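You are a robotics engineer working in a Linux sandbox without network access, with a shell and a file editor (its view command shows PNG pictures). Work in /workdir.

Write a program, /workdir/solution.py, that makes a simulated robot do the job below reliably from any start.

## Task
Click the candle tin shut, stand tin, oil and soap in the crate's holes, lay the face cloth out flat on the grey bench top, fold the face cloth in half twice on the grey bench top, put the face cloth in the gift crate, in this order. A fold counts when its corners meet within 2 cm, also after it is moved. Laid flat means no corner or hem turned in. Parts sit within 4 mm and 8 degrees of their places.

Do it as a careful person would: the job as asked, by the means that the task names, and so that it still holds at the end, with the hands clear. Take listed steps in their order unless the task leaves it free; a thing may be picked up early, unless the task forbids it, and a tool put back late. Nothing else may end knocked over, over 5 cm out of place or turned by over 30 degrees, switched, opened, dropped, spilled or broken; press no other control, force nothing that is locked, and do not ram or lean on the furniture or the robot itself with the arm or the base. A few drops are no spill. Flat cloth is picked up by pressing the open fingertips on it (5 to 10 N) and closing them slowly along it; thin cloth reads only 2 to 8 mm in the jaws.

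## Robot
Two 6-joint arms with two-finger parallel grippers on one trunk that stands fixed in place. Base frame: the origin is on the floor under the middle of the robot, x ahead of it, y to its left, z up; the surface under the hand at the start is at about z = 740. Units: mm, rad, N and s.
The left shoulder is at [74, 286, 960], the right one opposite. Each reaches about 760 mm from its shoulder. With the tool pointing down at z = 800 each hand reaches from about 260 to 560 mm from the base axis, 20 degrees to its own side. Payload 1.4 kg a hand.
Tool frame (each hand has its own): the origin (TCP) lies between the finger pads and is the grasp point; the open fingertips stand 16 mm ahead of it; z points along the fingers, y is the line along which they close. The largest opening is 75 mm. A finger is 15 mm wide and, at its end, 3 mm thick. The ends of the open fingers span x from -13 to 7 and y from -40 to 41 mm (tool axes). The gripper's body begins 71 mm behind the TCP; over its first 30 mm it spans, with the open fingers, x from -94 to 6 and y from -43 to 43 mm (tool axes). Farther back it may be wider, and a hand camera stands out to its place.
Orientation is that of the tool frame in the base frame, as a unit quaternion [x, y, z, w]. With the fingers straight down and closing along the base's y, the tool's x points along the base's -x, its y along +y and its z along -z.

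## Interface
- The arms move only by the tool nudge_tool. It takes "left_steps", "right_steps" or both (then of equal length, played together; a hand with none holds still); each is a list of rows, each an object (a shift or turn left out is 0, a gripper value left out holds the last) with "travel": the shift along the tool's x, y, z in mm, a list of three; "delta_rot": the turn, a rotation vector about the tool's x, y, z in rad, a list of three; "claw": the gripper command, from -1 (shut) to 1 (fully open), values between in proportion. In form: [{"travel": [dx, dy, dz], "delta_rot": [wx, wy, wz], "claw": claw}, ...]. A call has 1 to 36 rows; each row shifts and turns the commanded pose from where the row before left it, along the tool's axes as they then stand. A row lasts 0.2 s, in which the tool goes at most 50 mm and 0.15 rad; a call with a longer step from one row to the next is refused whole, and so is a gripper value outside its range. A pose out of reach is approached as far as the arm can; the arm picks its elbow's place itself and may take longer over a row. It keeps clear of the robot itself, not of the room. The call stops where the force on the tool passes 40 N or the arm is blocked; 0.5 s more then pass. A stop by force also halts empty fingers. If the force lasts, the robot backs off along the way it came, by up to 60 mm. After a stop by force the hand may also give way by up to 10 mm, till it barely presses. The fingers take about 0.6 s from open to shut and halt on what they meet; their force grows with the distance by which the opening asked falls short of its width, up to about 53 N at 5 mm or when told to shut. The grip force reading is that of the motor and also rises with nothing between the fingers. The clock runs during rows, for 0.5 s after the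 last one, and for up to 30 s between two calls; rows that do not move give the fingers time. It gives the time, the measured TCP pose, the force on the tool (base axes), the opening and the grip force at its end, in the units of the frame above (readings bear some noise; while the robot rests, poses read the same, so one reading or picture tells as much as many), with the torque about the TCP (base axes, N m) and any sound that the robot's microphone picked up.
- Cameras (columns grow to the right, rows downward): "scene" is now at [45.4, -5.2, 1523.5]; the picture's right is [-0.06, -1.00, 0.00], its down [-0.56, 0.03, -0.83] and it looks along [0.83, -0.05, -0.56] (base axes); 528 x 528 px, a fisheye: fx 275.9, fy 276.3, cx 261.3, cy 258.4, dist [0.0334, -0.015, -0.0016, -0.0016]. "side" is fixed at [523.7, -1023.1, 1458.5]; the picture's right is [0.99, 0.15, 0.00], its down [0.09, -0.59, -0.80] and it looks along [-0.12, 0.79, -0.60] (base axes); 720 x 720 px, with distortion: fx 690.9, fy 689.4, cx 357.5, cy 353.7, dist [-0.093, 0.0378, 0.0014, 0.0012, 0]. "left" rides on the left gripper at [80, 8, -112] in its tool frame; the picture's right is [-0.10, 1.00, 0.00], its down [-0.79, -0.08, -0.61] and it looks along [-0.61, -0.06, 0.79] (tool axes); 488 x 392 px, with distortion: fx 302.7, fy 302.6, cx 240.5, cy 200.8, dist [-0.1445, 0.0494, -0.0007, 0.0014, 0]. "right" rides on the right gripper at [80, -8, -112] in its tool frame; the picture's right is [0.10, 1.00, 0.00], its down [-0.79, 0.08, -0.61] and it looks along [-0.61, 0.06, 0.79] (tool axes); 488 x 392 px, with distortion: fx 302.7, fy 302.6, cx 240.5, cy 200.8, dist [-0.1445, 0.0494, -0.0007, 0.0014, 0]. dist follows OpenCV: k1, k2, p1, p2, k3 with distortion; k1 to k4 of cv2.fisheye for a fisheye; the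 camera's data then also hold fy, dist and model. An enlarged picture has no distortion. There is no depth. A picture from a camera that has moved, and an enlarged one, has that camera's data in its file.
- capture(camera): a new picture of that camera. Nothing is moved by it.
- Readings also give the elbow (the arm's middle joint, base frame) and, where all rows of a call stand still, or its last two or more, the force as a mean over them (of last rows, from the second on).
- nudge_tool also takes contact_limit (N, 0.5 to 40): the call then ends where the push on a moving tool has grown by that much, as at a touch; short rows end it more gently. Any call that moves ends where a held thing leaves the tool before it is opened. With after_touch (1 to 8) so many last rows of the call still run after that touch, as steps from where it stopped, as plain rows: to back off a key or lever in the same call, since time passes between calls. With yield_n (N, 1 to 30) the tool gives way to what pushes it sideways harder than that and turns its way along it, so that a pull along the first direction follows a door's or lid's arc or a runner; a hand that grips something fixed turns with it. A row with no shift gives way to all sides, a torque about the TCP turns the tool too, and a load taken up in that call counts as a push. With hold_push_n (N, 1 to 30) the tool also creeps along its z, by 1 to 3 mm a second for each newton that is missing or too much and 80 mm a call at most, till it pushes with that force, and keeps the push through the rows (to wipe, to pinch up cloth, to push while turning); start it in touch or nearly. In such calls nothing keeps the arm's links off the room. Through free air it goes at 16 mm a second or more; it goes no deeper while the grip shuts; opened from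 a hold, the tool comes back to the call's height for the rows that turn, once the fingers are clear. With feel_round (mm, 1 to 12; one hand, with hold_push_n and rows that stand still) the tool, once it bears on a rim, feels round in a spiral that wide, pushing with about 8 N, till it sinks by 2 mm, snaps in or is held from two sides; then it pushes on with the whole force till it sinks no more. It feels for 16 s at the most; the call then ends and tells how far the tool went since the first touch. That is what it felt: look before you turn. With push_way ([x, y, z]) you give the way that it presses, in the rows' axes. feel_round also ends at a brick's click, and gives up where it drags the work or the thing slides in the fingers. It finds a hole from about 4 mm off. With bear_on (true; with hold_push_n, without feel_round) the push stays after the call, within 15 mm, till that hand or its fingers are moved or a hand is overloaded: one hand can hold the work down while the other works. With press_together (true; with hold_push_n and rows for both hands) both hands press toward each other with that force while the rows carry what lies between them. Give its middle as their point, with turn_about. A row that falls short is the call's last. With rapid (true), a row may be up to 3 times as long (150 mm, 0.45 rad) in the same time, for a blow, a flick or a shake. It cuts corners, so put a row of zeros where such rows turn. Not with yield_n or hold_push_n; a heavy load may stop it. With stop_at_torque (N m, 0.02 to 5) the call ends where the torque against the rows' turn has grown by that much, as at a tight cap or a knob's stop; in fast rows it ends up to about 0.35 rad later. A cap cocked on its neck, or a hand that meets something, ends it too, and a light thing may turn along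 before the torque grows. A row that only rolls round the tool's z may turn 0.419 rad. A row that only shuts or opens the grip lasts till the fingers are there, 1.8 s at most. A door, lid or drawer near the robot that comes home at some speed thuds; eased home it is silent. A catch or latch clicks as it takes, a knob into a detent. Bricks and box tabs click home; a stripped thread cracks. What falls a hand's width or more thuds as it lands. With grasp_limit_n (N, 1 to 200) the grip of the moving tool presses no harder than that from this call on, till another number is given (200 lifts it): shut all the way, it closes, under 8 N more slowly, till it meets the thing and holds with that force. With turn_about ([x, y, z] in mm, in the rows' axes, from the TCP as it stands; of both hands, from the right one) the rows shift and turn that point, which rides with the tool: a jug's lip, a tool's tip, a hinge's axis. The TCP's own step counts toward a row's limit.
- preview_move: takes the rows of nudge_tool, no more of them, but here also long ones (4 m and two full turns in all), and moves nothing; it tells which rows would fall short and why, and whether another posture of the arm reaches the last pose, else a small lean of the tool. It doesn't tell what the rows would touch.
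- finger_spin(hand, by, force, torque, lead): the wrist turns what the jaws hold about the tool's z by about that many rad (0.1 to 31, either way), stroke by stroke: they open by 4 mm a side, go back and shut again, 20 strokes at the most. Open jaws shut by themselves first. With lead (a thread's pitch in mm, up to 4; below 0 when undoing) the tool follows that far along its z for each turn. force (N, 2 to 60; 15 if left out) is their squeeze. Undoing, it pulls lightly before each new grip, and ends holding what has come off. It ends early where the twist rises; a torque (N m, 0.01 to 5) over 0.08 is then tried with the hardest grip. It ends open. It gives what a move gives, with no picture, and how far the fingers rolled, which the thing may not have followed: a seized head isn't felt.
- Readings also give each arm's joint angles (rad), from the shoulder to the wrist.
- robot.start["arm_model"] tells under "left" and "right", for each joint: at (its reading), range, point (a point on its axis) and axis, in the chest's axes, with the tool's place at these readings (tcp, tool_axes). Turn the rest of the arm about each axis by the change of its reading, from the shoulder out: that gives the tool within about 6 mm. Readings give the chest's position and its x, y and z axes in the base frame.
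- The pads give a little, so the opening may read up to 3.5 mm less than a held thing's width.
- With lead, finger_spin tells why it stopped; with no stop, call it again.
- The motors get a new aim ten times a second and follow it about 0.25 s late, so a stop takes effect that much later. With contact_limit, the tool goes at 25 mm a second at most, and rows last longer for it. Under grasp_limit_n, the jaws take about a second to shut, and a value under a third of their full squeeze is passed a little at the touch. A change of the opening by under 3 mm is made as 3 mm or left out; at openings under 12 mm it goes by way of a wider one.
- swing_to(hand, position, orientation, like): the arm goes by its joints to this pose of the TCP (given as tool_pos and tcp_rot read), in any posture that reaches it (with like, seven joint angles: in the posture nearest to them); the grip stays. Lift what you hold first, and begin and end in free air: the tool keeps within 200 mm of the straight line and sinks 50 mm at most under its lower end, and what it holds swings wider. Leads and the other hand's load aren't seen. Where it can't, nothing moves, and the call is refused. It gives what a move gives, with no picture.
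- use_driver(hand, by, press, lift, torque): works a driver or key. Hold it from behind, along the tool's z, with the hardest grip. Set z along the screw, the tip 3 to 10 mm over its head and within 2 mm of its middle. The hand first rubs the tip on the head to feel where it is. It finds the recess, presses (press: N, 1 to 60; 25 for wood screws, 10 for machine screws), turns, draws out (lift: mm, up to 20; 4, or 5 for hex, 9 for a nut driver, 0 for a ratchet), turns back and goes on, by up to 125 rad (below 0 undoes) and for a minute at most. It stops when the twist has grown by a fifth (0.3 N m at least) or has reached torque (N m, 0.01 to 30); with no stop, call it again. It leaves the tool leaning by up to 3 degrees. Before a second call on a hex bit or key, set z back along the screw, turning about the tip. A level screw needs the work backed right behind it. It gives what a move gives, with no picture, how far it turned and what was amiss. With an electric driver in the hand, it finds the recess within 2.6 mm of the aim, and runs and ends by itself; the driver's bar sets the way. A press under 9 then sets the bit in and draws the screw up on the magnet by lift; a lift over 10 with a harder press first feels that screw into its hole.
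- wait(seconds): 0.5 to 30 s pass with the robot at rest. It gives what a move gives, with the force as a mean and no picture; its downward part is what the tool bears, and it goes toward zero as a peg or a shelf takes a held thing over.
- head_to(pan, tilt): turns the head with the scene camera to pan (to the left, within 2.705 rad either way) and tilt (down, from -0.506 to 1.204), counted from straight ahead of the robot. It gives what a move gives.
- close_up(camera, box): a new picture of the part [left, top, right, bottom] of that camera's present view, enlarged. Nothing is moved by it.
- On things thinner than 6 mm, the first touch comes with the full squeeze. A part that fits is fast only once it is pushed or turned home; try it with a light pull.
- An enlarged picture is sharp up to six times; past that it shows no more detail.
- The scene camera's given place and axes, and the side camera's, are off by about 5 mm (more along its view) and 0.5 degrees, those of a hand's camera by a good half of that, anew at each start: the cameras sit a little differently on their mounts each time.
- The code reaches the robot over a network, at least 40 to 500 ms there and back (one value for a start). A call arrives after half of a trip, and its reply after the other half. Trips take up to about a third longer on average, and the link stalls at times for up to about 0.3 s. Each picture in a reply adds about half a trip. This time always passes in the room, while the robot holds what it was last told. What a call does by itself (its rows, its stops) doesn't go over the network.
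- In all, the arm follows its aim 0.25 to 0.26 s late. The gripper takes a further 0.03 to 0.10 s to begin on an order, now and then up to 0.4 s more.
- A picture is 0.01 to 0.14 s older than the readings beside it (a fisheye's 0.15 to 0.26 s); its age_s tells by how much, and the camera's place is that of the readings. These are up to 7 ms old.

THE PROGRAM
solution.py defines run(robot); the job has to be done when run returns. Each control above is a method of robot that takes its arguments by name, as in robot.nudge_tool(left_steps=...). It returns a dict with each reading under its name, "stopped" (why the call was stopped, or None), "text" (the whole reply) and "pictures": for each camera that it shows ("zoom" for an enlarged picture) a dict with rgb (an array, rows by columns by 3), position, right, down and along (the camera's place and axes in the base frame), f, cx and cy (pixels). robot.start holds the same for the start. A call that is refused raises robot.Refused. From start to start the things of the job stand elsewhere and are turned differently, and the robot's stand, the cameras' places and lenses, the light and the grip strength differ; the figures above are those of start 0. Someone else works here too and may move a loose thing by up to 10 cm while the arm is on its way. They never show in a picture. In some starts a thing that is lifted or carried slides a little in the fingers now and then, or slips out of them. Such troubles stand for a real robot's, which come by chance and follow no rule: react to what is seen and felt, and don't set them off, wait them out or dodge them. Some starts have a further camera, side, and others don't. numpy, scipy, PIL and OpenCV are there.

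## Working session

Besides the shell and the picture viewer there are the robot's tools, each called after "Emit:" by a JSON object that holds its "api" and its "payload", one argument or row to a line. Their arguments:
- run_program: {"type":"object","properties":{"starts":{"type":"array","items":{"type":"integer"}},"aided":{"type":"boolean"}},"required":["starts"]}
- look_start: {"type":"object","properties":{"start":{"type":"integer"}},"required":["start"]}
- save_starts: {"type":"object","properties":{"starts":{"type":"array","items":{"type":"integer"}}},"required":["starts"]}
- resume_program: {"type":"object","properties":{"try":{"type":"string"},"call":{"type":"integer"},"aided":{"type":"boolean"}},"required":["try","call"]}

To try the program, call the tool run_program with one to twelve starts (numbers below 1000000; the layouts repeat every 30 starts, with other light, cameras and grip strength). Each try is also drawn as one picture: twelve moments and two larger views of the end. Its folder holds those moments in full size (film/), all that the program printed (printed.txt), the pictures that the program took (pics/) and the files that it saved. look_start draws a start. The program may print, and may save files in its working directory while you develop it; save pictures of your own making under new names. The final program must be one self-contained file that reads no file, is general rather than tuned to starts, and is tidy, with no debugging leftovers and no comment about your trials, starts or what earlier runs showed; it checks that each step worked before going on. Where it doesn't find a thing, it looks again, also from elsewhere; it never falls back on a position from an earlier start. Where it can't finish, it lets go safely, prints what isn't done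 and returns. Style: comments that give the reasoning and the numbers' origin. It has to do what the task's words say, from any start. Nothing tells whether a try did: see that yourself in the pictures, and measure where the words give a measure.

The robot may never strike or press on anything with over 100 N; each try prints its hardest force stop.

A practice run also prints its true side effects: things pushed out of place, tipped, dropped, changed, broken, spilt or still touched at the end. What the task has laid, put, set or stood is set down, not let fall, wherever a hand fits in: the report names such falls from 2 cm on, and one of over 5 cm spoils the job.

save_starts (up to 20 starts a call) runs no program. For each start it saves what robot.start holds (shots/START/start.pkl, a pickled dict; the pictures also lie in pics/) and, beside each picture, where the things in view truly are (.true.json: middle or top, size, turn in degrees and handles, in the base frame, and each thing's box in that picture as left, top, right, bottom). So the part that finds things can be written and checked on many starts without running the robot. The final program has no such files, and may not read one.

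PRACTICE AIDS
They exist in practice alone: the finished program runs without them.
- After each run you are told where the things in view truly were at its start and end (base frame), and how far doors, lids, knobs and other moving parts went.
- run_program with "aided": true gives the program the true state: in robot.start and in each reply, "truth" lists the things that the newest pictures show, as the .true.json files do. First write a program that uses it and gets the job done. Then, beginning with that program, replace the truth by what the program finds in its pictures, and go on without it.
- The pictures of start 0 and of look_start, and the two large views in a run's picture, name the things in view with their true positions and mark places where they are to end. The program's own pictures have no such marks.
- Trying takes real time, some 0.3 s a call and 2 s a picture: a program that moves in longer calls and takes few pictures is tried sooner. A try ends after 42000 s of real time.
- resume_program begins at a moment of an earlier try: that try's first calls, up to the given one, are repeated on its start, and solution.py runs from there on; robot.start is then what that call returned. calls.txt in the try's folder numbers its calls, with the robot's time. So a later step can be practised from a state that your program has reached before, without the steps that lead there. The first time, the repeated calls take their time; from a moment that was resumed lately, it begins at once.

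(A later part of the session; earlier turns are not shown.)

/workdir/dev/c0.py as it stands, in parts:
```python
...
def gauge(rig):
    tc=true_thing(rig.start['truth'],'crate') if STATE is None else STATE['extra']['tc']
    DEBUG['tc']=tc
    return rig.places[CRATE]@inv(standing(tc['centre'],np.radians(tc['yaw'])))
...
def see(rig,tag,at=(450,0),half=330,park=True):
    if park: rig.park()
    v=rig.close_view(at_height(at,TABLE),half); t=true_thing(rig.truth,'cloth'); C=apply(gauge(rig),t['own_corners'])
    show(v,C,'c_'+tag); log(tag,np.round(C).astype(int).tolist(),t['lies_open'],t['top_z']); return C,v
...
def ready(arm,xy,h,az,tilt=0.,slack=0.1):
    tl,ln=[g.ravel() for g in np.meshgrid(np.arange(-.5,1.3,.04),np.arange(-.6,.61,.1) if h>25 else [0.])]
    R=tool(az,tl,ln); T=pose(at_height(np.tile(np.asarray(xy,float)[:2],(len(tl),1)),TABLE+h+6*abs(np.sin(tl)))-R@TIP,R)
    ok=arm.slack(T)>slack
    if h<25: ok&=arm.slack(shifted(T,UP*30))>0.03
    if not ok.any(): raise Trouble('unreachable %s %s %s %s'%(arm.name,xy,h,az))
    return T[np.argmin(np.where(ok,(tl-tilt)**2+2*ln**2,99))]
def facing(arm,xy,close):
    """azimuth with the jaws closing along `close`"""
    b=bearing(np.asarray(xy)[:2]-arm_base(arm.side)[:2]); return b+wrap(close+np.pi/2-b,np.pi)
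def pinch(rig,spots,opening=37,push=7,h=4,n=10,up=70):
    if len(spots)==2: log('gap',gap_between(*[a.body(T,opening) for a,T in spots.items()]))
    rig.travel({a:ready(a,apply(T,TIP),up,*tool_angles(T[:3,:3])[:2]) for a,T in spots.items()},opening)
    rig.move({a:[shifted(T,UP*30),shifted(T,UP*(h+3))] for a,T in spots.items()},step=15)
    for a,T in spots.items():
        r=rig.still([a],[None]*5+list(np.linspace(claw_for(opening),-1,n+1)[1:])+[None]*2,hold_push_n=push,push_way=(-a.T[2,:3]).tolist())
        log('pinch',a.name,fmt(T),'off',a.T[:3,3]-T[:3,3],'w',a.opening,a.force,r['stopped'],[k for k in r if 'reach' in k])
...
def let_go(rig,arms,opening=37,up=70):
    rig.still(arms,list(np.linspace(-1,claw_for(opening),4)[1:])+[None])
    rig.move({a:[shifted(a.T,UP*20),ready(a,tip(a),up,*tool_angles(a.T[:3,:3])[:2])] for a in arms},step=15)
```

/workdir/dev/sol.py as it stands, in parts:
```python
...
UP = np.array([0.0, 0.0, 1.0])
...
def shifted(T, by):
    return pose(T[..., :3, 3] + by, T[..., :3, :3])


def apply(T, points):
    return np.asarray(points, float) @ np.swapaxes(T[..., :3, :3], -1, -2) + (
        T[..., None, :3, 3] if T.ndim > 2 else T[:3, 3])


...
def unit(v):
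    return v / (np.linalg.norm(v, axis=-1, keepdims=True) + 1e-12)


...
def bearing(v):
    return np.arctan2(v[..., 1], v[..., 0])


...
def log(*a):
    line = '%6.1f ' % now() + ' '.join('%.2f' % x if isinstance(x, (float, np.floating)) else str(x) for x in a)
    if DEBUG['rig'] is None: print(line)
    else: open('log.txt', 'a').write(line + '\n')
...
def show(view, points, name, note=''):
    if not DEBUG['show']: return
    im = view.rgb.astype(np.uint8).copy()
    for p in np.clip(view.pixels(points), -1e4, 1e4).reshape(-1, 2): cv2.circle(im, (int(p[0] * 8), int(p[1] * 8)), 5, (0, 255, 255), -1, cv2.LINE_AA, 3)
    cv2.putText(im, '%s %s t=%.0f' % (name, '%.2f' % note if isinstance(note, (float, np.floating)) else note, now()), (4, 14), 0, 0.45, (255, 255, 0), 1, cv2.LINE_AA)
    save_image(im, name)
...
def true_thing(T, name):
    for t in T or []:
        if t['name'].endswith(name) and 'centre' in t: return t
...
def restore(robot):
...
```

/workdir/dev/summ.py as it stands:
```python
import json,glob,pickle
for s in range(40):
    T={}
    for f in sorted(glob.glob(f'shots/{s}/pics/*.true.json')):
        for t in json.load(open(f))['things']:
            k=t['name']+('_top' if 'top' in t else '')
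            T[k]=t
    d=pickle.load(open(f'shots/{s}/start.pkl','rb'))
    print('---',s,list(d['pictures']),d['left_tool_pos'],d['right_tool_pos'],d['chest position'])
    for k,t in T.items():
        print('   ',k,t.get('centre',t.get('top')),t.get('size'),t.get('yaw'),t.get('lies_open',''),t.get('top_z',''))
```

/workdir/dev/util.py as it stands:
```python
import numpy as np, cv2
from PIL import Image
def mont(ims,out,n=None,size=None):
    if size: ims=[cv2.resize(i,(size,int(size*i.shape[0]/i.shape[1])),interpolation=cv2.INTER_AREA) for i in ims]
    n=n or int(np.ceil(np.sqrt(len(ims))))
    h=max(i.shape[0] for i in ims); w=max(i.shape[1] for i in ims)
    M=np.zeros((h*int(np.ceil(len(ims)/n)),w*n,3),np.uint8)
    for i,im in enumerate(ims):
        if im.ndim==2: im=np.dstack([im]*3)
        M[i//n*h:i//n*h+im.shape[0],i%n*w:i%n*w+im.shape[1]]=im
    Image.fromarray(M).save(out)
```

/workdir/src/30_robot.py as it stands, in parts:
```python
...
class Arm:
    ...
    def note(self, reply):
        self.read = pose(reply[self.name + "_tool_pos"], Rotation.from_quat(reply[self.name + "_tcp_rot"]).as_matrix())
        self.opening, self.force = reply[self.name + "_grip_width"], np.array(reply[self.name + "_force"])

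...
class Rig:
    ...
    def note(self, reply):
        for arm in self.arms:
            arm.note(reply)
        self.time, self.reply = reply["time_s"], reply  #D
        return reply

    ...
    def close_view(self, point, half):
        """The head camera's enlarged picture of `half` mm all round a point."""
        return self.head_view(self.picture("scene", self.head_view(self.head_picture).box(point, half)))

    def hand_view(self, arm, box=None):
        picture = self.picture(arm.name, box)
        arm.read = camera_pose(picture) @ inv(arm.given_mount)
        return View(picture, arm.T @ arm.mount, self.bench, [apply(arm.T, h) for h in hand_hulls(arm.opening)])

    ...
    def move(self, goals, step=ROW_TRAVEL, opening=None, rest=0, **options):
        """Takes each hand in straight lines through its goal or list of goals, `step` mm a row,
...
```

```bash
cd /workdir && cat src/40_survey.py dev/debug.py dev/c0.py dev/c2.py dev/build.py
```

```text
# ------------------------------------------------- the room and calibration
HEAD_PAN, HEAD_TILT = -0.15, 1.0    # the fisheye then takes in all that the arms can reach
FINGER_APEX = np.array([[5.0, -39.0, 15.5], [5.0, 39.0, 15.5]])     # of the open hand, as its camera sees it
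# How far off things may be, from the task's figures: joints (the wrist's most), an arm's foot,
# a hand camera's mount, the head camera's mount.
ARM_SPREAD = np.r_[np.radians([1, 1, 1, 3, 3, 3]), 7, 7, 7, 3, 3, 3, np.radians([0.3, 0.3, 0.3])]
HEAD_SPREAD = np.r_[7, 7, 10, np.radians([0.6, 0.6, 0.6])]
ARM_PLAY = np.r_[0.7, 0.7, 0.7, np.radians([0.12, 0.12, 0.12])]     # what no constant error explains
LEVEL = np.array([15, 15, 0, 0, 0, 0.1])        # how a thing that stands on the bench may be off
ANYHOW = np.array([25, 25, 25, 0.08, 0.08, 0.1])


def find_bench(view):
    """The rectangle of the bench's size that holds the most of the grey found ahead of the robot."""
    ahead = np.array([450.0, 0.0])
    strength, grid = plan_view(view, view.tones[1], ahead, 900, 8.0)
    light = plan_view(view, view.tones[2], ahead, 900, 8.0)[0] + 1e-3
    light /= np.median(light[(norm(grid[..., :2] - ahead) < 220) & (strength < 0.15)])
    grey = np.exp(-0.5 * (np.log(light) / 0.25) ** 2 - 0.5 * (strength / 0.12) ** 2)
    T, _ = best_rectangle(grey - 0.3 * (light > 1.5), grid, BENCH)
    return fit_edges(view, BENCH_TOP, T, LEVEL, OWN_BODY, window=3).T


def wood_evidence(view, margin):
    return 1.0 * (view.mask("wood") & view.over_bench(margin)) - view.mask("grey")


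def find_crate(rig, spread=LEVEL):
    """The crate's pose by the head camera. Of its two ways round, the holes fit only one."""
    view = rig.overview()
    scores, grid = plan_view(view, wood_evidence(view, 25), rig.bench[:3, 3], 600, 6.0, TABLE + 25)
    T, score = best_rectangle(scores, grid, (CRATE.X, CRATE.Y))
    view = rig.close_view(T[:3, 3], 210)
    fits = [fit_edges(view, CRATE, T @ pose(0 * UP, turn(2, way)), spread, rig.things(but=[CRATE]),
                      wood_evidence(view, 40), 8) for way in (0, np.pi)]
    fit = max(fits, key=lambda fit: fit.share)
    if score < 0.3 or fit.share < 0.5:
        raise Trouble("the crate is not to be seen")
    return fit, view


def fingertip_rays(view, arm):
    """The directions, in the camera's frame, of the dark fingers' ends; zero where one isn't clear."""
    light = cv2.GaussianBlur(view.rgb.mean(2), (0, 0), 0.6)
    rays = np.zeros((2, 3))
    for k, guess in enumerate(view.pixels(apply(arm.T, FINGER_APEX))):
        grid = guess + np.stack(np.meshgrid(np.arange(-20, 20, 0.25), np.arange(-18, 34, 0.25)), -1)
        patch = view.sample(light, grid)
        dark, behind = np.percentile(patch[-40:], 8), np.percentile(patch[:24], 10)
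        found, labels = blobs(patch < dark + 0.5 * (min(behind, 3 * dark) - dark))
        rows, columns = np.nonzero(labels == found[0][2]) if found else (np.zeros(1), None)
        if behind > dark + 25 and rows.min() > 8 and rows.max() == len(patch) - 1:
            top = rows <= rows.min() + 4
            if np.ptp(columns[top]) < 32:
                rays[k] = view.rays(grid[rows.min(), int(columns[top].mean())]) @ view.T[:3, :3]
    return rays


def viewpoints(rig, arm, count):
    """Hand poses, as unlike each other as may be, from which the crate shows above the fingers."""
    rng, crate, n = np.random.default_rng(1), rig.places[CRATE], 6000
    base = arm_base(arm.side)
    way = np.clip(bearing(crate[:3, 3] - base), -0.9, 0.9) + rng.uniform(-0.9, 0.9, n)
    tcp = at_height(base[:2] + rng.uniform(220, 600, (n, 1)) * heading(way), TABLE + rng.uniform(135, 380, n))
    T = pose(tcp, tool(bearing(crate[:3, 3] - tcp) + rng.uniform(-0.6, 0.6, n),
                       rng.uniform(-0.2, 0.8, n), rng.uniform(-0.4, 0.4, n)))
    corners = apply(inv(T @ arm.mount) @ crate, CRATE.hulls[0])
    across, down = corners[..., 0] / corners[..., 2], corners[..., 1] / corners[..., 2]
    shown = ((abs(across) < 0.75) & (down > -0.62) & (down < -0.12)).mean(1)
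    T = T[(arm.slack(T) > 0.15) & (shown >= 0.75)]
    T = T[rig.room(arm, T) > 45]
    # Seen from low down, the crate's edges run together: keep the steeper half of the views.
    steep = unit((T @ arm.mount)[:, :3, 3] - crate[:3, 3])[:, 2]
    T = T[np.argsort(-steep)[:len(T) // 2]]
    if len(T) < count:
        return []
    q, chosen = arm.joints(T) * (1.5, 1, 1, 1, 1, 1), [0]
    while len(chosen) < count:
        chosen.append(np.argmax(norm(q[:, None] - q[chosen]).min(1)))
    return sorted(T[chosen], key=lambda A: -arm.side * bearing(A[:3, 3] - base))


def sight_of(view, fit, play):
    """The crate's middle in the camera's frame, and the matrix that weighs a miss of it. To the
    fit's doubt (widened, as its points err alike) comes the play of the camera's own pose."""
    seen = inv(view.T) @ fit.T @ pose(CRATE.middle)
    shakes = slightness(inv(seen) @ slight(np.diag(play)) @ seen)
    return seen, np.linalg.cholesky(inv(20 * fit.covariance + shakes.T @ shakes)).T


def adjust(rig, head_sight, sights):
    """Finds the errors of both arms and of the head camera with which all sights of the crate
    agree. A hand's sight also holds the TCP as read and the fingertips' rays."""
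    def misses(camera, seen, weight, crate):
        return (weight @ slightness(inv(camera @ seen) @ crate @ pose(CRATE.middle))[..., None]).ravel()

    def residuals(x):
        crate = rig.places[CRATE] @ slight(np.r_[x[:2], 0, 0, 0, x[2] / 100])
        out = [misses(camera_pose(rig.head_picture) @ slight(x[3:9] * HEAD_SPREAD), *head_sight, crate)]
        for arm, errors in zip(rig.arms, x[9:].reshape(2, -1) * ARM_SPREAD):
            if sights[arm]:
                reads, rays, seen, weights = map(np.array, zip(*sights[arm]))
                mount = arm.given_mount @ slight(errors[9:])
                out.append(misses(arm.true(reads, errors) @ mount, seen, weights, crate))
                out.append(((unit(apply(inv(mount), FINGER_APEX)) - rays) / 0.004)[norm(rays) > 0].ravel())
        out = np.concatenate(out)
        return np.r_[out / (1 + (out / 4) ** 2) ** 0.25, x[3:]]       # a false sight counts for less

    x = np.r_[0, 0, 0, rig.head_error / HEAD_SPREAD, np.ravel([arm.errors / ARM_SPREAD for arm in rig.arms])]
    result = least_squares(residuals, x, method="lm", ftol=1e-5)
    x = result.x
    log("adjust: cost", result.cost, "of", len(result.fun))  #D
    DEBUG["fun"] = result.fun  #D
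    rig.places[CRATE] = rig.places[CRATE] @ slight(np.r_[x[:2], 0, 0, 0, x[2] / 100])
    rig.head_error = x[3:9] * HEAD_SPREAD
    for arm, errors in zip(rig.arms, x[9:].reshape(2, -1) * ARM_SPREAD):
        arm.errors = errors
    return 2 * result.cost / len(result.fun)


def turned_onto_crate(view, T, reach):
    """The crate's pose as an uncalibrated camera sees it. Most of what is off is the wrist's
    angle, so the shift in the picture is put down to a turn about the camera."""
    middle = apply(T, CRATE.middle)
    shift, _ = slide(view, wood_evidence(view, 80), CRATE.bodies(T), reach)
    swing = rotmat(np.cross(unit(middle - view.eye), view.rays(view.pixels(middle) + shift)))
    return pose(view.eye + swing @ (T[:3, 3] - view.eye), swing @ T[:3, :3])


def calibrate(rig):
    """The hands are truly some mm and degrees from where they read, so each looks at the crate
    from several poses, as the head camera does, and the errors are worked out from that."""
    fit, view = find_crate(rig, ANYHOW)
    head_sight, sights = sight_of(view, fit, ARM_PLAY / 5), {arm: [] for arm in rig.arms}
    rig.places[CRATE] = standing(fit.T[:2, 3], yaw_of(fit.T))
    misfit = adjust(rig, head_sight, sights)
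    for arm in rig.arms:
        for goal in viewpoints(rig, arm, 5):
            rig.travel({arm: goal}, WIDE_OPEN)
            view = rig.hand_view(arm)
            rays = fingertip_rays(view, arm)
            T = turned_onto_crate(view, rig.places[CRATE], 25 if sights[arm] else 70)
            view = rig.hand_view(arm, view.box(apply(T, CRATE.middle), 210))
            fit = fit_edges(view, CRATE, T, ANYHOW, rig.things(but=[CRATE]), wood_evidence(view, 80), 13)
            log("sight", arm.name, fmt(arm.T), "crate", fmt(fit.T), fit.share, norm(rays))  #D
            if fit.share > 0.55:
                sights[arm].append((arm.read, rays) + sight_of(view, fit, ARM_PLAY))
                misfit = adjust(rig, head_sight, sights)
        rig.park(arm)
    DEBUG["sights"] = (head_sight, [sights[a] for a in rig.arms], rig.head_picture, [a.given_mount for a in rig.arms])  #D
    if misfit > 3 or min(map(len, sights.values())) < 3:
        raise Trouble("the hands' sights of the crate do not agree")


def survey(rig):
    for arm in rig.arms:
        T = arm.rest
        rig.note(rig.robot.swing_to(hand=arm.name, position=T[:3, 3].tolist(),
                                    orientation=Rotation.from_matrix(T[:3, :3]).as_quat().tolist(),
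                                    like=np.insert(arm.joints(T), 2, 0.0).tolist()))
    rig.note(rig.robot.head_to(pan=HEAD_PAN, tilt=HEAD_TILT))
    rig.note(rig.robot.wait(seconds=0.5))       # the fisheye's picture is up to 0.26 s old
    rig.bench = find_bench(rig.overview())
    calibrate(rig)
    rig.bench = find_bench(rig.overview())


# ------------------------------------------------- finding the small things

def evidence_for(rig, view, thing):
    """+1 where a pixel has the thing's colour, -1 on the bare bench, 0 where it tells nothing."""
    found = view.mask(thing.colour)
    if thing.colour == "copper":        # the crate's wood and the floor are of much the same colour
        crate = grown(view.silhouette(CRATE.bodies(rig.places[CRATE])), 2)
        found = np.where(crate, view.mask("dark copper"), found & view.over_bench(0))
    if thing in (OPEN_TIN, TIN, OIL):   # wax and labels
        found = found | (view.mask("cream") & grown(found, 25 * view.focal[0] / (view.eye[2] - TABLE))
                         & view.over_bench(0))
    return 1.0 * (found & view.over_bench(60)) - view.mask("grey")

# ---- development only
import os, pickle, time, traceback
np.set_printoptions(precision=1, suppress=True, linewidth=190)
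DEBUG = {'n': 0, 'rig': None, 'show': True, 'dir': '.', 'ims': None}
def now():
    return DEBUG['rig'].time if DEBUG['rig'] is not None else 0.0
def log(*a):
    line = '%6.1f ' % now() + ' '.join('%.2f' % x if isinstance(x, (float, np.floating)) else str(x) for x in a)
    if DEBUG['rig'] is None: print(line)
    else: open('log.txt', 'a').write(line + '\n')
def save_image(im, name):
    DEBUG['n'] += 1
    if DEBUG['ims'] is not None: DEBUG['ims'].append(im); return
    os.makedirs(DEBUG['dir'] + '/dbg', exist_ok=True)
    cv2.imwrite('%s/dbg/%03d_%s.jpg' % (DEBUG['dir'], DEBUG['n'], name.replace(' ', '_')), im[..., ::-1], [cv2.IMWRITE_JPEG_QUALITY, 90])
def show(view, points, name, note=''):
    if not DEBUG['show']: return
    im = view.rgb.astype(np.uint8).copy()
    for p in np.clip(view.pixels(points), -1e4, 1e4).reshape(-1, 2): cv2.circle(im, (int(p[0] * 8), int(p[1] * 8)), 5, (0, 255, 255), -1, cv2.LINE_AA, 3)
    cv2.putText(im, '%s %s t=%.0f' % (name, '%.2f' % note if isinstance(note, (float, np.floating)) else note, now()), (4, 14), 0, 0.45, (255, 255, 0), 1, cv2.LINE_AA)
    save_image(im, name)
def fmt(T):
    return '%s %s' % (T[:3, 3], np.degrees(tool_angles(T[:3, :3])) if T[2, 2] < 0.2 else np.degrees([yaw_of(T), lean_of(T)]))
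def true_thing(T, name):
    for t in T or []:
        if t['name'].endswith(name) and 'centre' in t: return t
STATE = None
class Counted:
    def __init__(s, r): s._r = r; s.start = r.start; s.Refused = r.Refused; s.n = STATE['n'] if STATE else 0
    def __getattr__(s, k):
        f = getattr(s._r, k)
        def g(**kw):
            s.n += 1; return f(**kw)
        return g
def all_things(): return {t.name: t for t in (CRATE, LID, OPEN_TIN, TIN, OIL, SOAP)}
def checkpoint(rig, tag, **extra):
    """Call right after a call that gives readings."""
    if not hasattr(rig.robot, 'n'): return
    hp = dict(rig.head_picture); hp['rgb'] = np.zeros((1, 1, 3), np.uint8)
    S = dict(n=rig.robot.n, arms=[dict(a.__dict__, held=a.held.name if a.held else None) for a in rig.arms], head_error=rig.head_error, bench=rig.bench,
             places={k.name: v for k, v in rig.places.items()}, cloth=rig.cloth, head_picture=hp, extra=extra, time=rig.time,
             more={k: v for k, v in rig.__dict__.items() if k in ('crate_home',)})
    pickle.dump(S, open('state_%s.pkl' % tag, 'wb')); log('CHECKPOINT', tag, 'call', rig.robot.n)
def restore(robot):
    rig = Rig.__new__(Rig); S = STATE; rig.robot = robot; rig.arms = []
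    for d in S['arms']:
        a = Arm.__new__(Arm); a.__dict__.update(d); a.held = all_things().get(d['held']); rig.arms.append(a)
    rig.head_error, rig.bench, rig.cloth, rig.head_picture, rig.time = S['head_error'], S['bench'], S['cloth'], S['head_picture'], S['time']
    rig.head_picture['rgb'] = np.zeros((528, 528, 3), np.uint8); rig.__dict__.update(S.get('more', {}))
    rig.places = {all_things()[k]: v for k, v in S['places'].items()}; rig.truth = None; rig.start = robot.start; DEBUG['rig'] = rig
    rig.__dict__.update(S['extra'].get('attrs', {}))
    return rig
SIDE_CAM = {}
def side_shot(rig, point, half, name='side'):
    if 'pic' not in SIDE_CAM: SIDE_CAM['pic'] = rig.picture('side')
    v = View(SIDE_CAM['pic'], camera_pose(SIDE_CAM['pic']))
    pic = rig.picture('side', v.box(np.asarray(point, float), half)); show(View(pic, camera_pose(pic)), np.zeros((0, 3)), 's_' + name)
# cloth experiment helpers
def gauge(rig):
    tc=true_thing(rig.start['truth'],'crate') if STATE is None else STATE['extra']['tc']
    DEBUG['tc']=tc
    return rig.places[CRATE]@inv(standing(tc['centre'],np.radians(tc['yaw'])))
def cp(rig,tag): gauge(rig); checkpoint(rig,tag,tc=DEBUG['tc'])
def see(rig,tag,at=(450,0),half=330,park=True):
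    if park: rig.park()
    v=rig.close_view(at_height(at,TABLE),half); t=true_thing(rig.truth,'cloth'); C=apply(gauge(rig),t['own_corners'])
    show(v,C,'c_'+tag); log(tag,np.round(C).astype(int).tolist(),t['lies_open'],t['top_z']); return C,v
TIP=np.array([0,0,16.])
def tip_pose(xy,h,az,tilt=0.,lean=0.):
    R=tool(az,tilt,lean); return pose(at_height(xy,TABLE+h+6*abs(np.sin(tilt)))-R@TIP,R)
def ready(arm,xy,h,az,tilt=0.,slack=0.1):
    tl,ln=[g.ravel() for g in np.meshgrid(np.arange(-.5,1.3,.04),np.arange(-.6,.61,.1) if h>25 else [0.])]
    R=tool(az,tl,ln); T=pose(at_height(np.tile(np.asarray(xy,float)[:2],(len(tl),1)),TABLE+h+6*abs(np.sin(tl)))-R@TIP,R)
    ok=arm.slack(T)>slack
    if h<25: ok&=arm.slack(shifted(T,UP*30))>0.03
    if not ok.any(): raise Trouble('unreachable %s %s %s %s'%(arm.name,xy,h,az))
    return T[np.argmin(np.where(ok,(tl-tilt)**2+2*ln**2,99))]
def facing(arm,xy,close):
    """azimuth with the jaws closing along `close`"""
    b=bearing(np.asarray(xy)[:2]-arm_base(arm.side)[:2]); return b+wrap(close+np.pi/2-b,np.pi)
def pinch(rig,spots,opening=37,push=7,h=4,n=10,up=70):
    if len(spots)==2: log('gap',gap_between(*[a.body(T,opening) for a,T in spots.items()]))
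    rig.travel({a:ready(a,apply(T,TIP),up,*tool_angles(T[:3,:3])[:2]) for a,T in spots.items()},opening)
    rig.move({a:[shifted(T,UP*30),shifted(T,UP*(h+3))] for a,T in spots.items()},step=15)
    for a,T in spots.items():
        r=rig.still([a],[None]*5+list(np.linspace(claw_for(opening),-1,n+1)[1:])+[None]*2,hold_push_n=push,push_way=(-a.T[2,:3]).tolist())
        log('pinch',a.name,fmt(T),'off',a.T[:3,3]-T[:3,3],'w',a.opening,a.force,r['stopped'],[k for k in r if 'reach' in k])
def tip(a): return apply(a.T,TIP)
def az_of(a): return tool_angles(a.T[:3,:3])[0]
def widths(rig,tag=''): log(tag,[(a.opening,a.force) for a in rig.arms])
def let_go(rig,arms,opening=37,up=70):
    rig.still(arms,list(np.linspace(-1,claw_for(opening),4)[1:])+[None])
    rig.move({a:[shifted(a.T,UP*20),ready(a,tip(a),up,*tool_angles(a.T[:3,:3])[:2])] for a in arms},step=15)
def run(robot):
    rig=restore(robot); L,R=rig.arms; rig.note(robot.wait(seconds=.5))
    C,v=see(rig,'heap'); m=C.mean(0)
    d2=unit((m-C[2])[:2]); d1=heading(bearing(m-C[1])-0.5); g2=C[2,:2]+22*d2; g1=C[1,:2]+14*d1
    pinch(rig,{L:ready(L,g1,0,bearing(d1))},opening=30); show(rig.hand_view(L),np.zeros((0,3)),'c_hand')
    rig.move({L:[ready(L,g1-30*d1,15,bearing(d1)),ready(L,g1+[-110,90],8,-.7)]},step=20); widths(rig,'drawn'); let_go(rig,[L],30)
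    C,v=see(rig,'drawn',half=250); m=C.mean(0); m=np.r_[true_thing(rig.truth,'cloth')['centre']]
    d2=unit((m-C[2])[:2]); d1=unit((m-C[1])[:2]); g2=C[2,:2]+22*d2; g1=C[1,:2]+22*d1
    pinch(rig,{L:ready(L,g1,0,bearing(d1),.3),R:ready(R,g2,0,bearing(d2),.3)},opening=30)
    y=30; x=450; w=105; A=0.75
    def both(x,h,w): return {L:ready(L,(x,y+w),h,-A),R:ready(R,(x,y-w),h,A)}
    def path(*pts):
        P=[both(*p) for p in pts]; return {a:[p[a] for p in P] for a in (L,R)}
    rig.move({a:[ready(a,tip(a),70,az_of(a)),both(x,200,w)[a],both(x,320,w)[a]] for a in (L,R)},step=25,rest=2); widths(rig,'hang')
    rig.close_view(np.array([x,y,900.]),260); 
    for w in (115,125,130,135,140,145):
        rig.move(both(x,320,w),step=5,rest=2); log('w',w,tip(L),tip(R),L.force,R.force,L.opening,R.opening)
        if R.force[1]-L.force[1]>9: break
    v=rig.close_view(np.array([x,y,900.]),260); show(v,np.zeros((0,3)),'c_taut'); side_shot(rig,(x,y,900),250,'taut')
    w-=5
    rig.move(path((560,320,w),(620,300,w),(560,220,w),(490,130,w),(420,60,w),(350,20,w),(300,8,w)),step=25); widths(rig,'laid')
    let_go(rig,[L,R],30); rig.park(); cp(rig,'lay1'); see(rig,'lay1',(450,y),250)
import sys,glob,re
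final='--final' in sys.argv
src=''.join(open(f).read() for f in sorted(glob.glob('/workdir/src/*.py')))
if final:
    src=''.join(l for l in src.splitlines(True) if not l.rstrip().endswith('#D'))
else:
    src+='\n'+open('/workdir/dev/debug.py').read()
    for f in sys.argv[1:]:
        if f.endswith('.pkl'): src+='\nSTATE=pickle.loads(%r)\n'%open(f,'rb').read()
        elif not f.startswith('--'): src+='\n'+open(f).read()
if not final and 'def run(' in src:
    src+='''
_run = run
def run(robot):
    try: _run(Counted(robot))
    except Exception:
        log(traceback.format_exc()); print('CRASH', ' | '.join(l.strip() for l in traceback.format_exc().splitlines()[-7:] if '~~' not in l and '^^' not in l))
'''
out='/workdir/dev/sol.py' if '--lib' in sys.argv else '/workdir/solution.py'
open(out,'w').write(src.rstrip()+'\n'); compile(src,out,'exec'); print(out,len(src.splitlines()),'lines')
```

```bash
cd /workdir && ls runs | tr '\n' ' ' && ls runs/010_start3 runs/010_start3/dbg runs/012_start3 runs/012_start3/dbg 2>/dev/null | head -80; cat runs/010_start4/log.txt | tail -12; python3 dev/summ.py | head -45
```

```text
003_start0 004_start20 004_start3 004_start7 005_start14 005_start3 005_start5 006_start1 006_start12 006_start18 006_start19 006_start2 006_start24 006_start27 006_start28 006_start6 006_start9 007_start0 007_start8 008_start0 008_start8 009_start0 009_start19 009_start8 009_start9 010_start3 010_start4 010_start5 011_start3 012_start3 runs/010_start3:
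calls.txt
dbg
film
film.png
log.txt
pics
printed.txt
solution.py
state_cal.pkl
state_kite.pkl

runs/010_start3/dbg:
001_bench.jpg
002_crate.jpg
003_crate.jpg
004_crate.jpg
005_crate.jpg
006_crate.jpg
007_crate.jpg
008_crate.jpg
009_crate.jpg
010_crate.jpg
011_crate.jpg
012_crate.jpg
013_crate.jpg
014_bench.jpg
015_c_heap.jpg
016_s_hang.jpg
017_c_kite.jpg
018_s_kite.jpg

runs/012_start3:
calls.txt
dbg
film
film.png
log.txt
pics
printed.txt
solution.py

runs/012_start3/dbg:
001_c_heap.jpg
002_c_hand.jpg
003_c_drawn.jpg
  45.6 adjust: cost 14.94 of 135
  48.8 sight right [ 358.6 -248.9 1086.9] [  5.8  25.4 -20. ] crate [ 543.3 -335.5  738.5] [-96.4   0.3] 0.92 [1. 1.]
  48.8 adjust: cost 16.66 of 147
  52.9 sight right [ 382.  -138.5 1042.8] [-59.2  35.4  16.5] crate [ 542.1 -335.7  739.1] [-96.5   0.2] 0.89 [1. 1.]
  52.9 adjust: cost 18.51 of 159
  60.0 CHECKPOINT cal call 41
  61.1 heap [[403, -17, 743], [340, -97, 743], [396, -235, 743], [445, -9, 743]] 0.28 805.00
  74.9 pinch left [ 395.7 -201.9  756.8] [-90.1  31.5   0. ] off [  3.7 -13.7   2.5] w 4.20 [-0.5  2.1  8.6] None
  80.2 hang [(4.0, array([ 0.4, -1.3,  0.3])), (75.0, array([ 0.1, -1.2,  0.1]))]
  86.6 laid [(4.0, array([-0.6, -1.1,  1.5])), (75.0, array([-0.8, -0.3, -0.6]))]
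  98.5 CHECKPOINT kite call 53
  98.5 kite [[275, -39, 749], [500, 96, 767], [421, 348, 758], [467, 103, 743]] 0.49 769.00
--- 0 ['scene', 'right', 'left', 'side'] [269.6, 42.7, 967.9] [347.0, -284.0, 967.6] [-0.1, -0.1, 959.9]
    gift crate [620.0, -352.0, 760.0] [284.0, 204.0, 40.0] 7.0  
    copper candle tin [496.0, -80.0, 765.0] [54.0, 54.0, 50.0] -51.0  
    bath oil bottle [429.0, -222.0, 778.0] [28.0, 28.0, 76.0] 119.0  
    soap cube [397.0, -542.0, 757.0] [34.0, 34.0, 34.0] -177.0  
    copper tin lid [398.0, -325.0, 746.0] [56.0, 56.0, 12.0] -107.0  
    face cloth [575.0, 29.0, 762.0] None None 0.32 803.0
    grey bench top_top [573.0, -50.0, 740.0] [1080.0, 530.0] -90.0  
    gift crate_top [583.0, -357.0, 745.0] [194.0, 190.0] 7.0  
--- 1 ['scene', 'right', 'left', 'side'] [266.5, 65.2, 967.6] [325.6, -265.0, 988.7] [0.1, -0.2, 959.9]
    gift crate [603.0, -375.0, 760.0] [284.0, 204.0, 40.0] -71.0  
    copper candle tin [524.0, -90.0, 765.0] [54.0, 54.0, 50.0] 126.0  
    bath oil bottle [429.0, -218.0, 778.0] [28.0, 28.0, 76.0] 2.0  
    soap cube [383.0, -313.0, 757.0] [34.0, 34.0, 34.0] 5.0  
    copper tin lid [356.0, -503.0, 746.0] [56.0, 56.0, 12.0] 28.0  
    face cloth [483.0, 20.0, 765.0] None None 0.28 803.0
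    grey bench top_top [573.0, 0.0, 740.0] [1080.0, 530.0] -90.0  
    gift crate_top [590.0, -339.0, 745.0] [194.0, 190.0] -71.0  
--- 2 ['scene', 'right', 'left', 'side'] [329.9, 218.5, 967.6] [272.3, -26.0, 968.1] [0.0, -0.1, 959.8]
    gift crate [543.0, -141.0, 760.0] [284.0, 204.0, 40.0] -102.0  
    copper candle tin [280.0, 133.0, 765.0] [54.0, 54.0, 50.0] 88.0  
    bath oil bottle [371.0, 158.0, 778.0] [28.0, 28.0, 76.0] 2.0  
    soap cube [357.0, -208.0, 757.0] [34.0, 34.0, 34.0] 169.0  
    copper tin lid [351.0, -44.0, 746.0] [56.0, 56.0, 12.0] 177.0  
    face cloth [404.0, 278.0, 763.0] None None 0.31 804.0
    grey bench top_top [473.0, 150.0, 740.0] [1080.0, 530.0] -90.0  
    gift crate_top [550.0, -104.0, 745.0] [194.0, 190.0] -102.0  
--- 3 ['scene', 'right', 'left', 'side'] [271.6, 36.3, 967.2] [312.0, -242.5, 998.9] [-0.0, -0.2, 959.9]
    gift crate [523.0, -332.0, 760.0] [284.0, 204.0, 40.0] 133.0  
    copper candle tin [259.0, -358.0, 765.0] [54.0, 54.0, 50.0] -14.0  
    bath oil bottle [231.0, -285.0, 778.0] [28.0, 28.0, 76.0] 8.0  
    soap cube [276.0, -484.0, 757.0] [34.0, 34.0, 34.0] -59.0  
    copper tin lid [298.0, -268.0, 746.0] [56.0, 56.0, 12.0] -83.0  
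    face cloth [462.0, 2.0, 765.0] None None 0.28 808.0
    gift crate_top [549.0, -360.0, 745.0] [194.0, 190.0] 133.0  
--- 4 ['scene', 'right', 'left', 'side'] [272.1, -36.6, 967.8] [279.7, -278.3, 967.4] [0.0, -0.1, 960.0]
    gift crate [538.0, -335.0, 760.0] [284.0, 204.0, 40.0] -97.0  
    copper candle tin [308.0, -586.0, 765.0] [54.0, 54.0, 50.0] -40.0  
    bath oil bottle [424.0, -564.0, 778.0] [28.0, 28.0, 76.0] -118.0  
    soap cube [344.0, -510.0, 757.0] [34.0, 34.0, 34.0] -4.0  
    copper tin lid [323.0, -432.0, 746.0] [56.0, 56.0, 12.0] -112.0  
    face cloth [376.0, -90.0, 765.0] None None 0.28 805.0
    grey bench top_top [523.0, -150.0, 740.0] [1080.0, 530.0] -90.0  
    gift crate_top [542.0, -298.0, 745.0] [194.0, 190.0] -97.0  
--- 5 ['scene', 'right', 'left', 'side'] [272.7, -28.9, 967.9] [276.2, -282.2, 967.4] [-0.0, 0.0, 960.2]Traceback (most recent call last):
  File "/workdir/dev/summ.py", line 11, in <module>
    print('   ',k,t.get('centre',t.get('top')),t.get('size'),t.get('yaw'),t.get('lies_open',''),t.get('top_z',''))
    ~~~~~^^^^^^^^^^^^^^^^^^^^^^^^^^^^^^^^^^^^^^^^^^^^^^^^^^^^^^^^^^^^^^^^^^^^^^^^^^^^^^^^^^^^^^^^^^^^^^^^^^^^^^^^^
BrokenPipeError: [Errno 32] Broken pipe
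```

View /workdir/start0/pics/000_side.png

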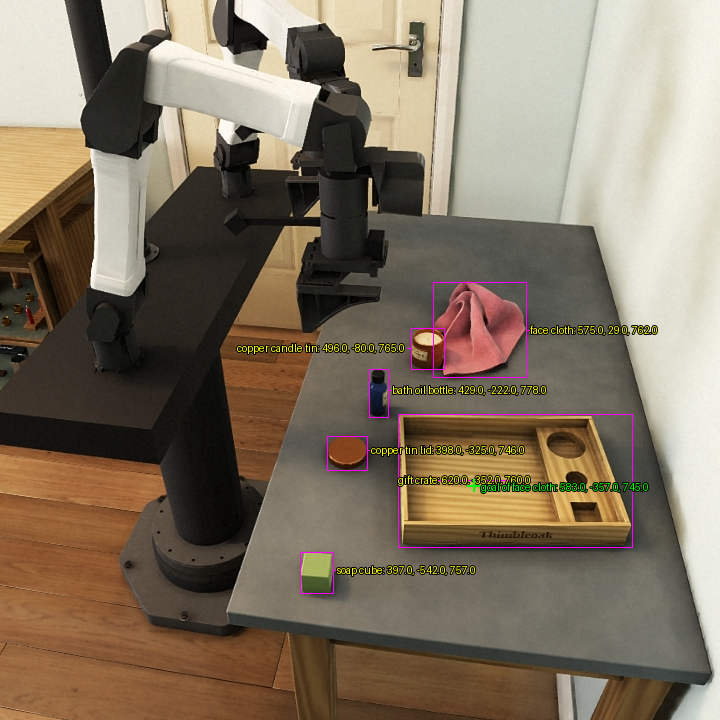

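```bash
cd /workdir && cat dev/dm.py dev/c1.py; python3 dev/dm.py 010_start3,010_start4,010_start5 c_,s_ : 4
```

```text
# montage of debug pictures: dm.py run_dir [pattern] [first:last] [cols] [size]
import sys,glob; sys.path.insert(0,'/workdir/dev')
from util import *
a=sys.argv[1:]; pat=a[1] if len(a)>1 else ''
F=[f for d in a[0].split(',') for f in sorted(glob.glob(f'/workdir/runs/{d}/dbg/*.jpg')) if any(p in f.split('/')[-1] for p in pat.split(','))]
if len(a)>2: F=eval('F[%s]'%a[2]) if ':' in a[2] else [F[int(i)] for i in a[2].split(',')]
n=int(a[3]) if len(a)>3 else 4; size=int(a[4]) if len(a)>4 else 1560//n
print([f.split('/')[-1][:-4] for f in F])
mont([cv2.imread(f)[...,::-1] for f in F],'/workdir/dev/m1.png',n,size)
def run(robot):
    rig=Rig(robot); survey(rig); L,R=rig.arms
    rig.note(robot.wait(seconds=.5)); cp(rig,'cal')
    C,v=see(rig,'heap'); m=C.mean(0); k=np.argmax(norm(C-m)); d=unit((m-C[k])[:2]); g=C[k,:2]+25*d
    rig.cloth=[solid(standing(m),z=(0,50),radius=60)]
    a=L
    pinch(rig,{a:ready(a,g,0,facing(a,g,bearing(d)+np.pi/2))}); rig.cloth=[]
    az=-0.7
    rig.move({a:[shifted(a.T,UP*60),ready(a,(420,0),200,az),ready(a,(420,-60),390,az)]},step=30,rest=3); widths(rig,'hang'); side_shot(rig,(420,-60,940),260,'hang')
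    rig.move({a:[ready(a,(420,-60),330,az),ready(a,(420,60),170,az+.1),ready(a,(420,220),40,az+.3),ready(a,(420,300),8,az+.5)]},step=25); widths(rig,'laid')
    let_go(rig,[a]); rig.park(); cp(rig,'kite'); C,v=see(rig,'kite',(420,130),250); side_shot(rig,(420,130,740),220,'kite')
['015_c_heap', '016_s_hang', '017_c_kite', '018_s_kite', '015_c_heap', '016_s_hang', '017_c_kite', '018_s_kite', '015_c_heap']
```

View /workdir/dev/m1.png

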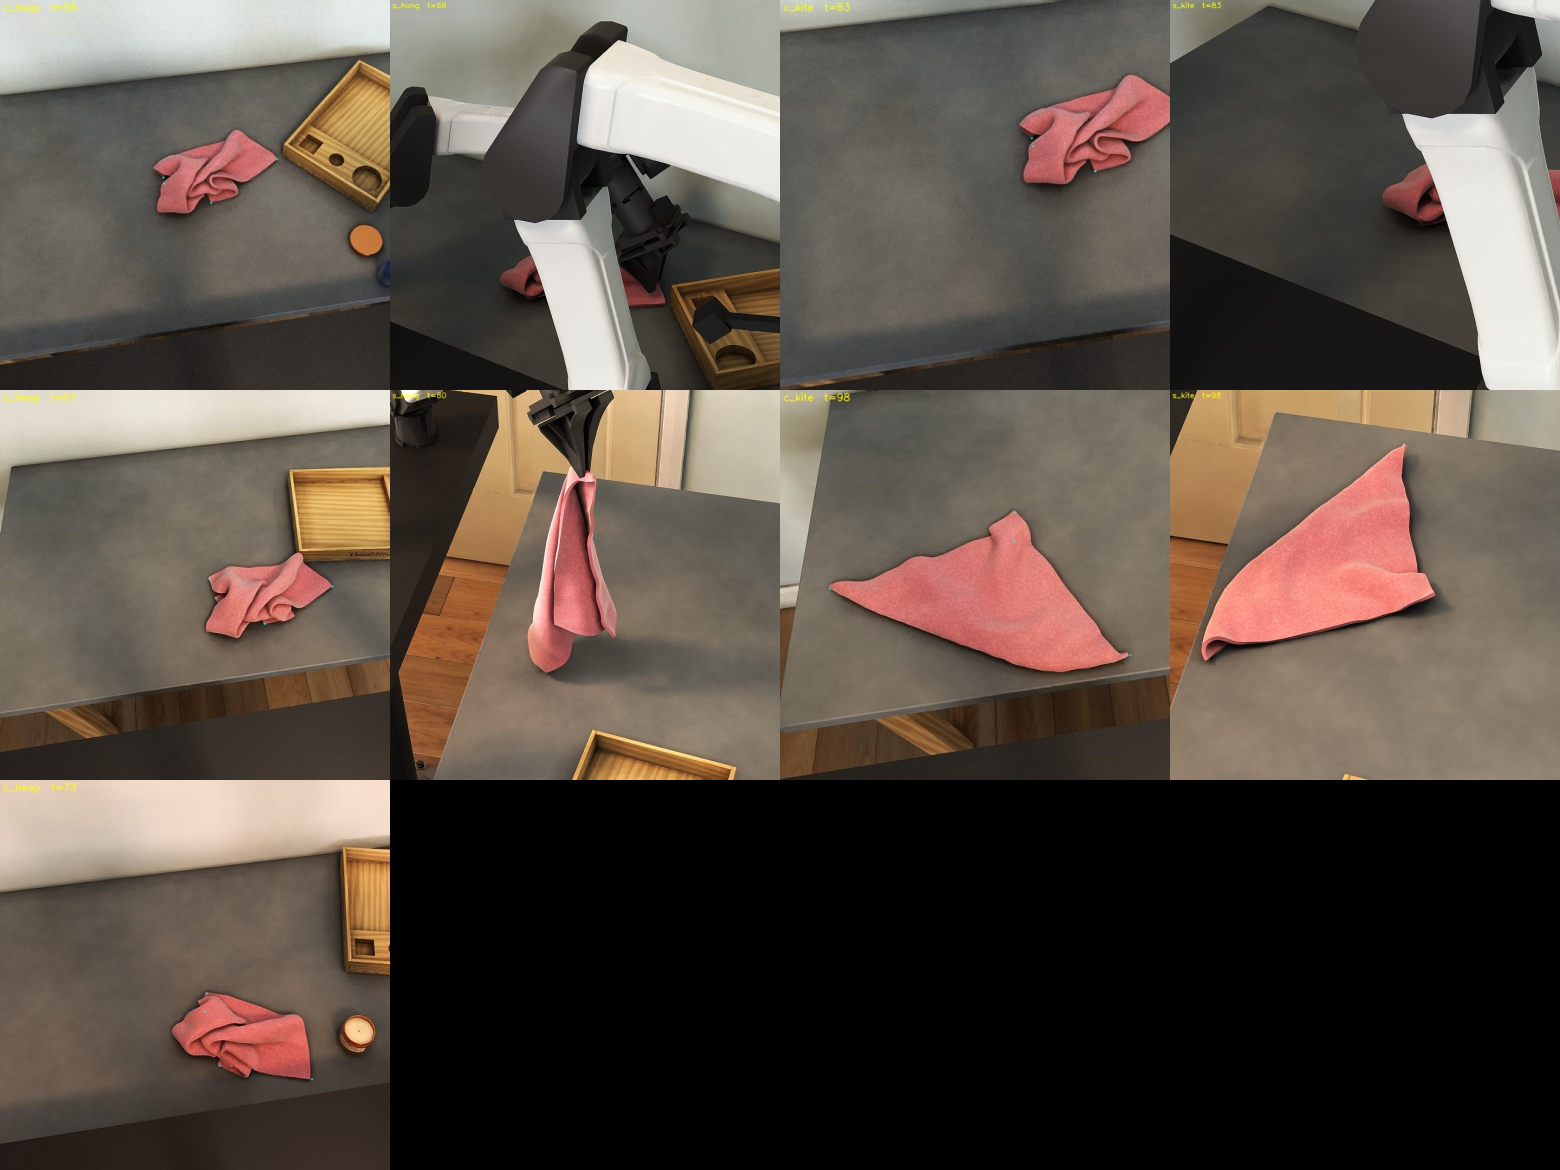

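```bash
cd /workdir && sed -i 's/        self.time, self.reply = reply\["time_s"\], reply  #D/        self.time, self.reply, self.truth = reply["time_s"], reply, reply.get("truth")  #D/' src/30_robot.py && cat >> dev/c0.py <<'E'
def corners(rig):
    t=true_thing(rig.truth,'cloth'); return apply(gauge(rig),t['own_corners'])
def ci(rig): return np.round(corners(rig)-[0,0,740]).astype(int).tolist()
NO=np.zeros((0,3))
E
cat > dev/c3.py <<'E'
def run(robot):
    rig=restore(robot); L,R=rig.arms; rig.note(robot.wait(seconds=.5))
    C,v=see(rig,'tri',(420,130),200)
    show(rig.close_view(C[3],70),NO,'c_apex')
    for opening,push,close in ((30,7,'along'),(20,3,'along'),(30,3,'across'),(60,10,'across'),(60,10,'along')):
        C=corners(rig); d=unit(((C[0]+C[2])/2-C[3])[:2]); g=C[3,:2]+(opening/2+12 if close=='along' else opening/2+15)*d
        cl=bearing(d)+(0 if close=='along' else np.pi/2)
        T=ready(L,g,0,facing(L,g,cl))
        pinch(rig,{L:T},opening=opening,push=push,h=12)
        log('before',ci(rig))
        T=L.T; rig.move({L:shifted(T,UP*50)},step=15,rest=2); 
        show(rig.hand_view(L),NO,'c_hand',f'{opening} {push} {close}'); log(opening,push,close,'lifted',ci(rig),L.opening)
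        rig.move({L:shifted(T,UP*5)},step=15); let_go(rig,[L],opening); log('after',ci(rig))
    see(rig,'end',(420,130),200)
E
python3 dev/build.py dev/c0.py dev/c3.py runs/010_start4/state_kite.pkl
```

```text
/workdir/solution.py 1168 lines
```

Emit:
{"api": "resume_program", "payload": {
  "try": "010_start4",
  "call": 53,
  "aided": true
}}

```text
start 4: the program ran to its end; ended at 203 s after 45 calls; force stops 0; side effects: none; picture: runs/013_start4/film.png
truly, at the start (base frame, mm): gift crate middle [538.0, -335.0, 760.0], turned -97.0 degrees; copper candle tin middle [308.0, -586.0, 765.0], turned -40.0 degrees; bath oil bottle middle [424.0, -564.0, 778.0], turned -118.0 degrees; soap cube middle [344.0, -510.0, 757.0], turned -4.0 degrees; copper tin lid middle [323.0, -432.0, 746.0], turned -112.0 degrees; face cloth middle [376.0, -90.0, 765.0], its own corners [[400.0, -16.0, 743.0], [336.0, -95.0, 743.0], [390.0, -234.0, 743.0], [442.0, -8.0, 743.0]], 28% lying open; grey bench top top [523.0, -150.0, 740.0], turned -90.0 degrees; gift crate top [542.0, -298.0, 745.0], turned -97.0 degrees
truly, at the end (base frame, mm): gift crate middle [538.0, -335.0, 760.0], turned -97.0 degrees; copper candle tin middle [308.0, -586.0, 765.0], turned -40.0 degrees; bath oil bottle middle [424.0, -564.0, 778.0], turned -118.0 degrees; soap cube middle [344.0, -510.0, 757.0], turned -4.0 degrees; copper tin lid middle [323.0, -432.0, 746.0], turned -112.0 degrees; face cloth middle [403.0, 128.0, 750.0], its own corners [[300.0, -47.0, 743.0], [529.0, 91.0, 749.0], [446.0, 331.0, 758.0], [482.0, 89.0, 743.0]], 51% lying open; grey bench top top [523.0, -150.0, 740.0], turned -90.0 degrees; gift crate top [542.0, -298.0, 745.0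], turned -97.0 degrees
```

```bash
cd /workdir && cat runs/013_start4/log.txt; python3 dev/dm.py 013_start4 c_ : 4
```

```text
  99.8 tri [[275, -39, 749], [500, 96, 767], [421, 348, 758], [467, 103, 743]] 0.49 769.00
 113.0 pinch left [442.  113.7 756.1] [-113.7    1.1    0. ] off [1.3 0.4 3.4] w 3.50 [-0.9  0.1  8.2] None []
 113.0 before [[275, -39, 9], [490, 99, 13], [421, 347, 19], [456, 106, 1]]
 115.0 30 7 along lifted [[275, -39, 9], [473, 105, 6], [421, 348, 18], [468, 102, 3]] 3.50
 121.1 after [[275, -39, 9], [497, 110, 7], [421, 347, 18], [473, 101, 3]]
 129.2 pinch left [452.6 109.6 756.1] [-113.2    1.1    0. ] off [-0.1 -1.   5.4] w 3.40 [ 0.3 -0.2  4.8] None []
 129.2 before [[275, -39, 9], [492, 115, 10], [420, 347, 19], [470, 104, 2]]
 131.2 20 3 along lifted [[278, -40, 11], [478, 114, 16], [420, 347, 18], [473, 101, 3]] 3.40
 136.9 after [[277, -39, 10], [507, 106, 8], [420, 348, 18], [476, 100, 3]]
 148.2 pinch left [447.8 111.7 756.1] [-23.4   1.1   0. ] off [-0.7  1.2  4.5] w 0.00 [ 1.9 -1.2  4.6] None []
 148.2 before [[280, -41, 11], [520, 89, 9], [424, 345, 18], [477, 102, 3]]
 150.2 30 3 across lifted [[280, -41, 11], [520, 89, 9], [424, 345, 18], [478, 102, 3]] 0.00
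 155.8 after [[280, -41, 11], [520, 89, 9], [424, 345, 18], [478, 102, 3]]
 165.1 pinch left [435.6 118.6 756.1] [-21.9   1.1   0. ] off [-0.7 -0.8  3.8] w 4.50 [ 0.5 -0.2 10.2] None []
 165.1 before [[304, -45, 3], [517, 92, 3], [455, 323, 21], [477, 100, 14]]
 167.1 60 10 across lifted [[317, -42, 3], [510, 103, 16], [459, 319, 20], [471, 102, 40]] 4.30
 178.0 after [[303, -44, 10], [518, 97, 5], [455, 323, 20], [477, 91, 3]]
 188.3 pinch left [439.3 109.8 756.1] [-116.6    1.1    0. ] off [-0.9  3.   3. ] w 8.80 [-0.8 -1.3 13.3] None []
 188.3 before [[298, -44, 8], [493, 102, 9], [449, 326, 20], [453, 103, 1]]
 190.3 60 10 along lifted [[307, -50, 3], [475, 110, 5], [451, 324, 21], [446, 101, 30]] 8.60
 196.3 after [[303, -49, 3], [531, 91, 9], [445, 330, 18], [484, 89, 3]]
 202.4 end [[303, -49, 743], [531, 91, 749], [445, 330, 758], [484, 89, 743]] 0.51 769.00
['001_c_tri', '002_c_apex', '003_c_hand', '004_c_hand', '005_c_hand', '006_c_hand', '007_c_hand', '008_c_end']
```

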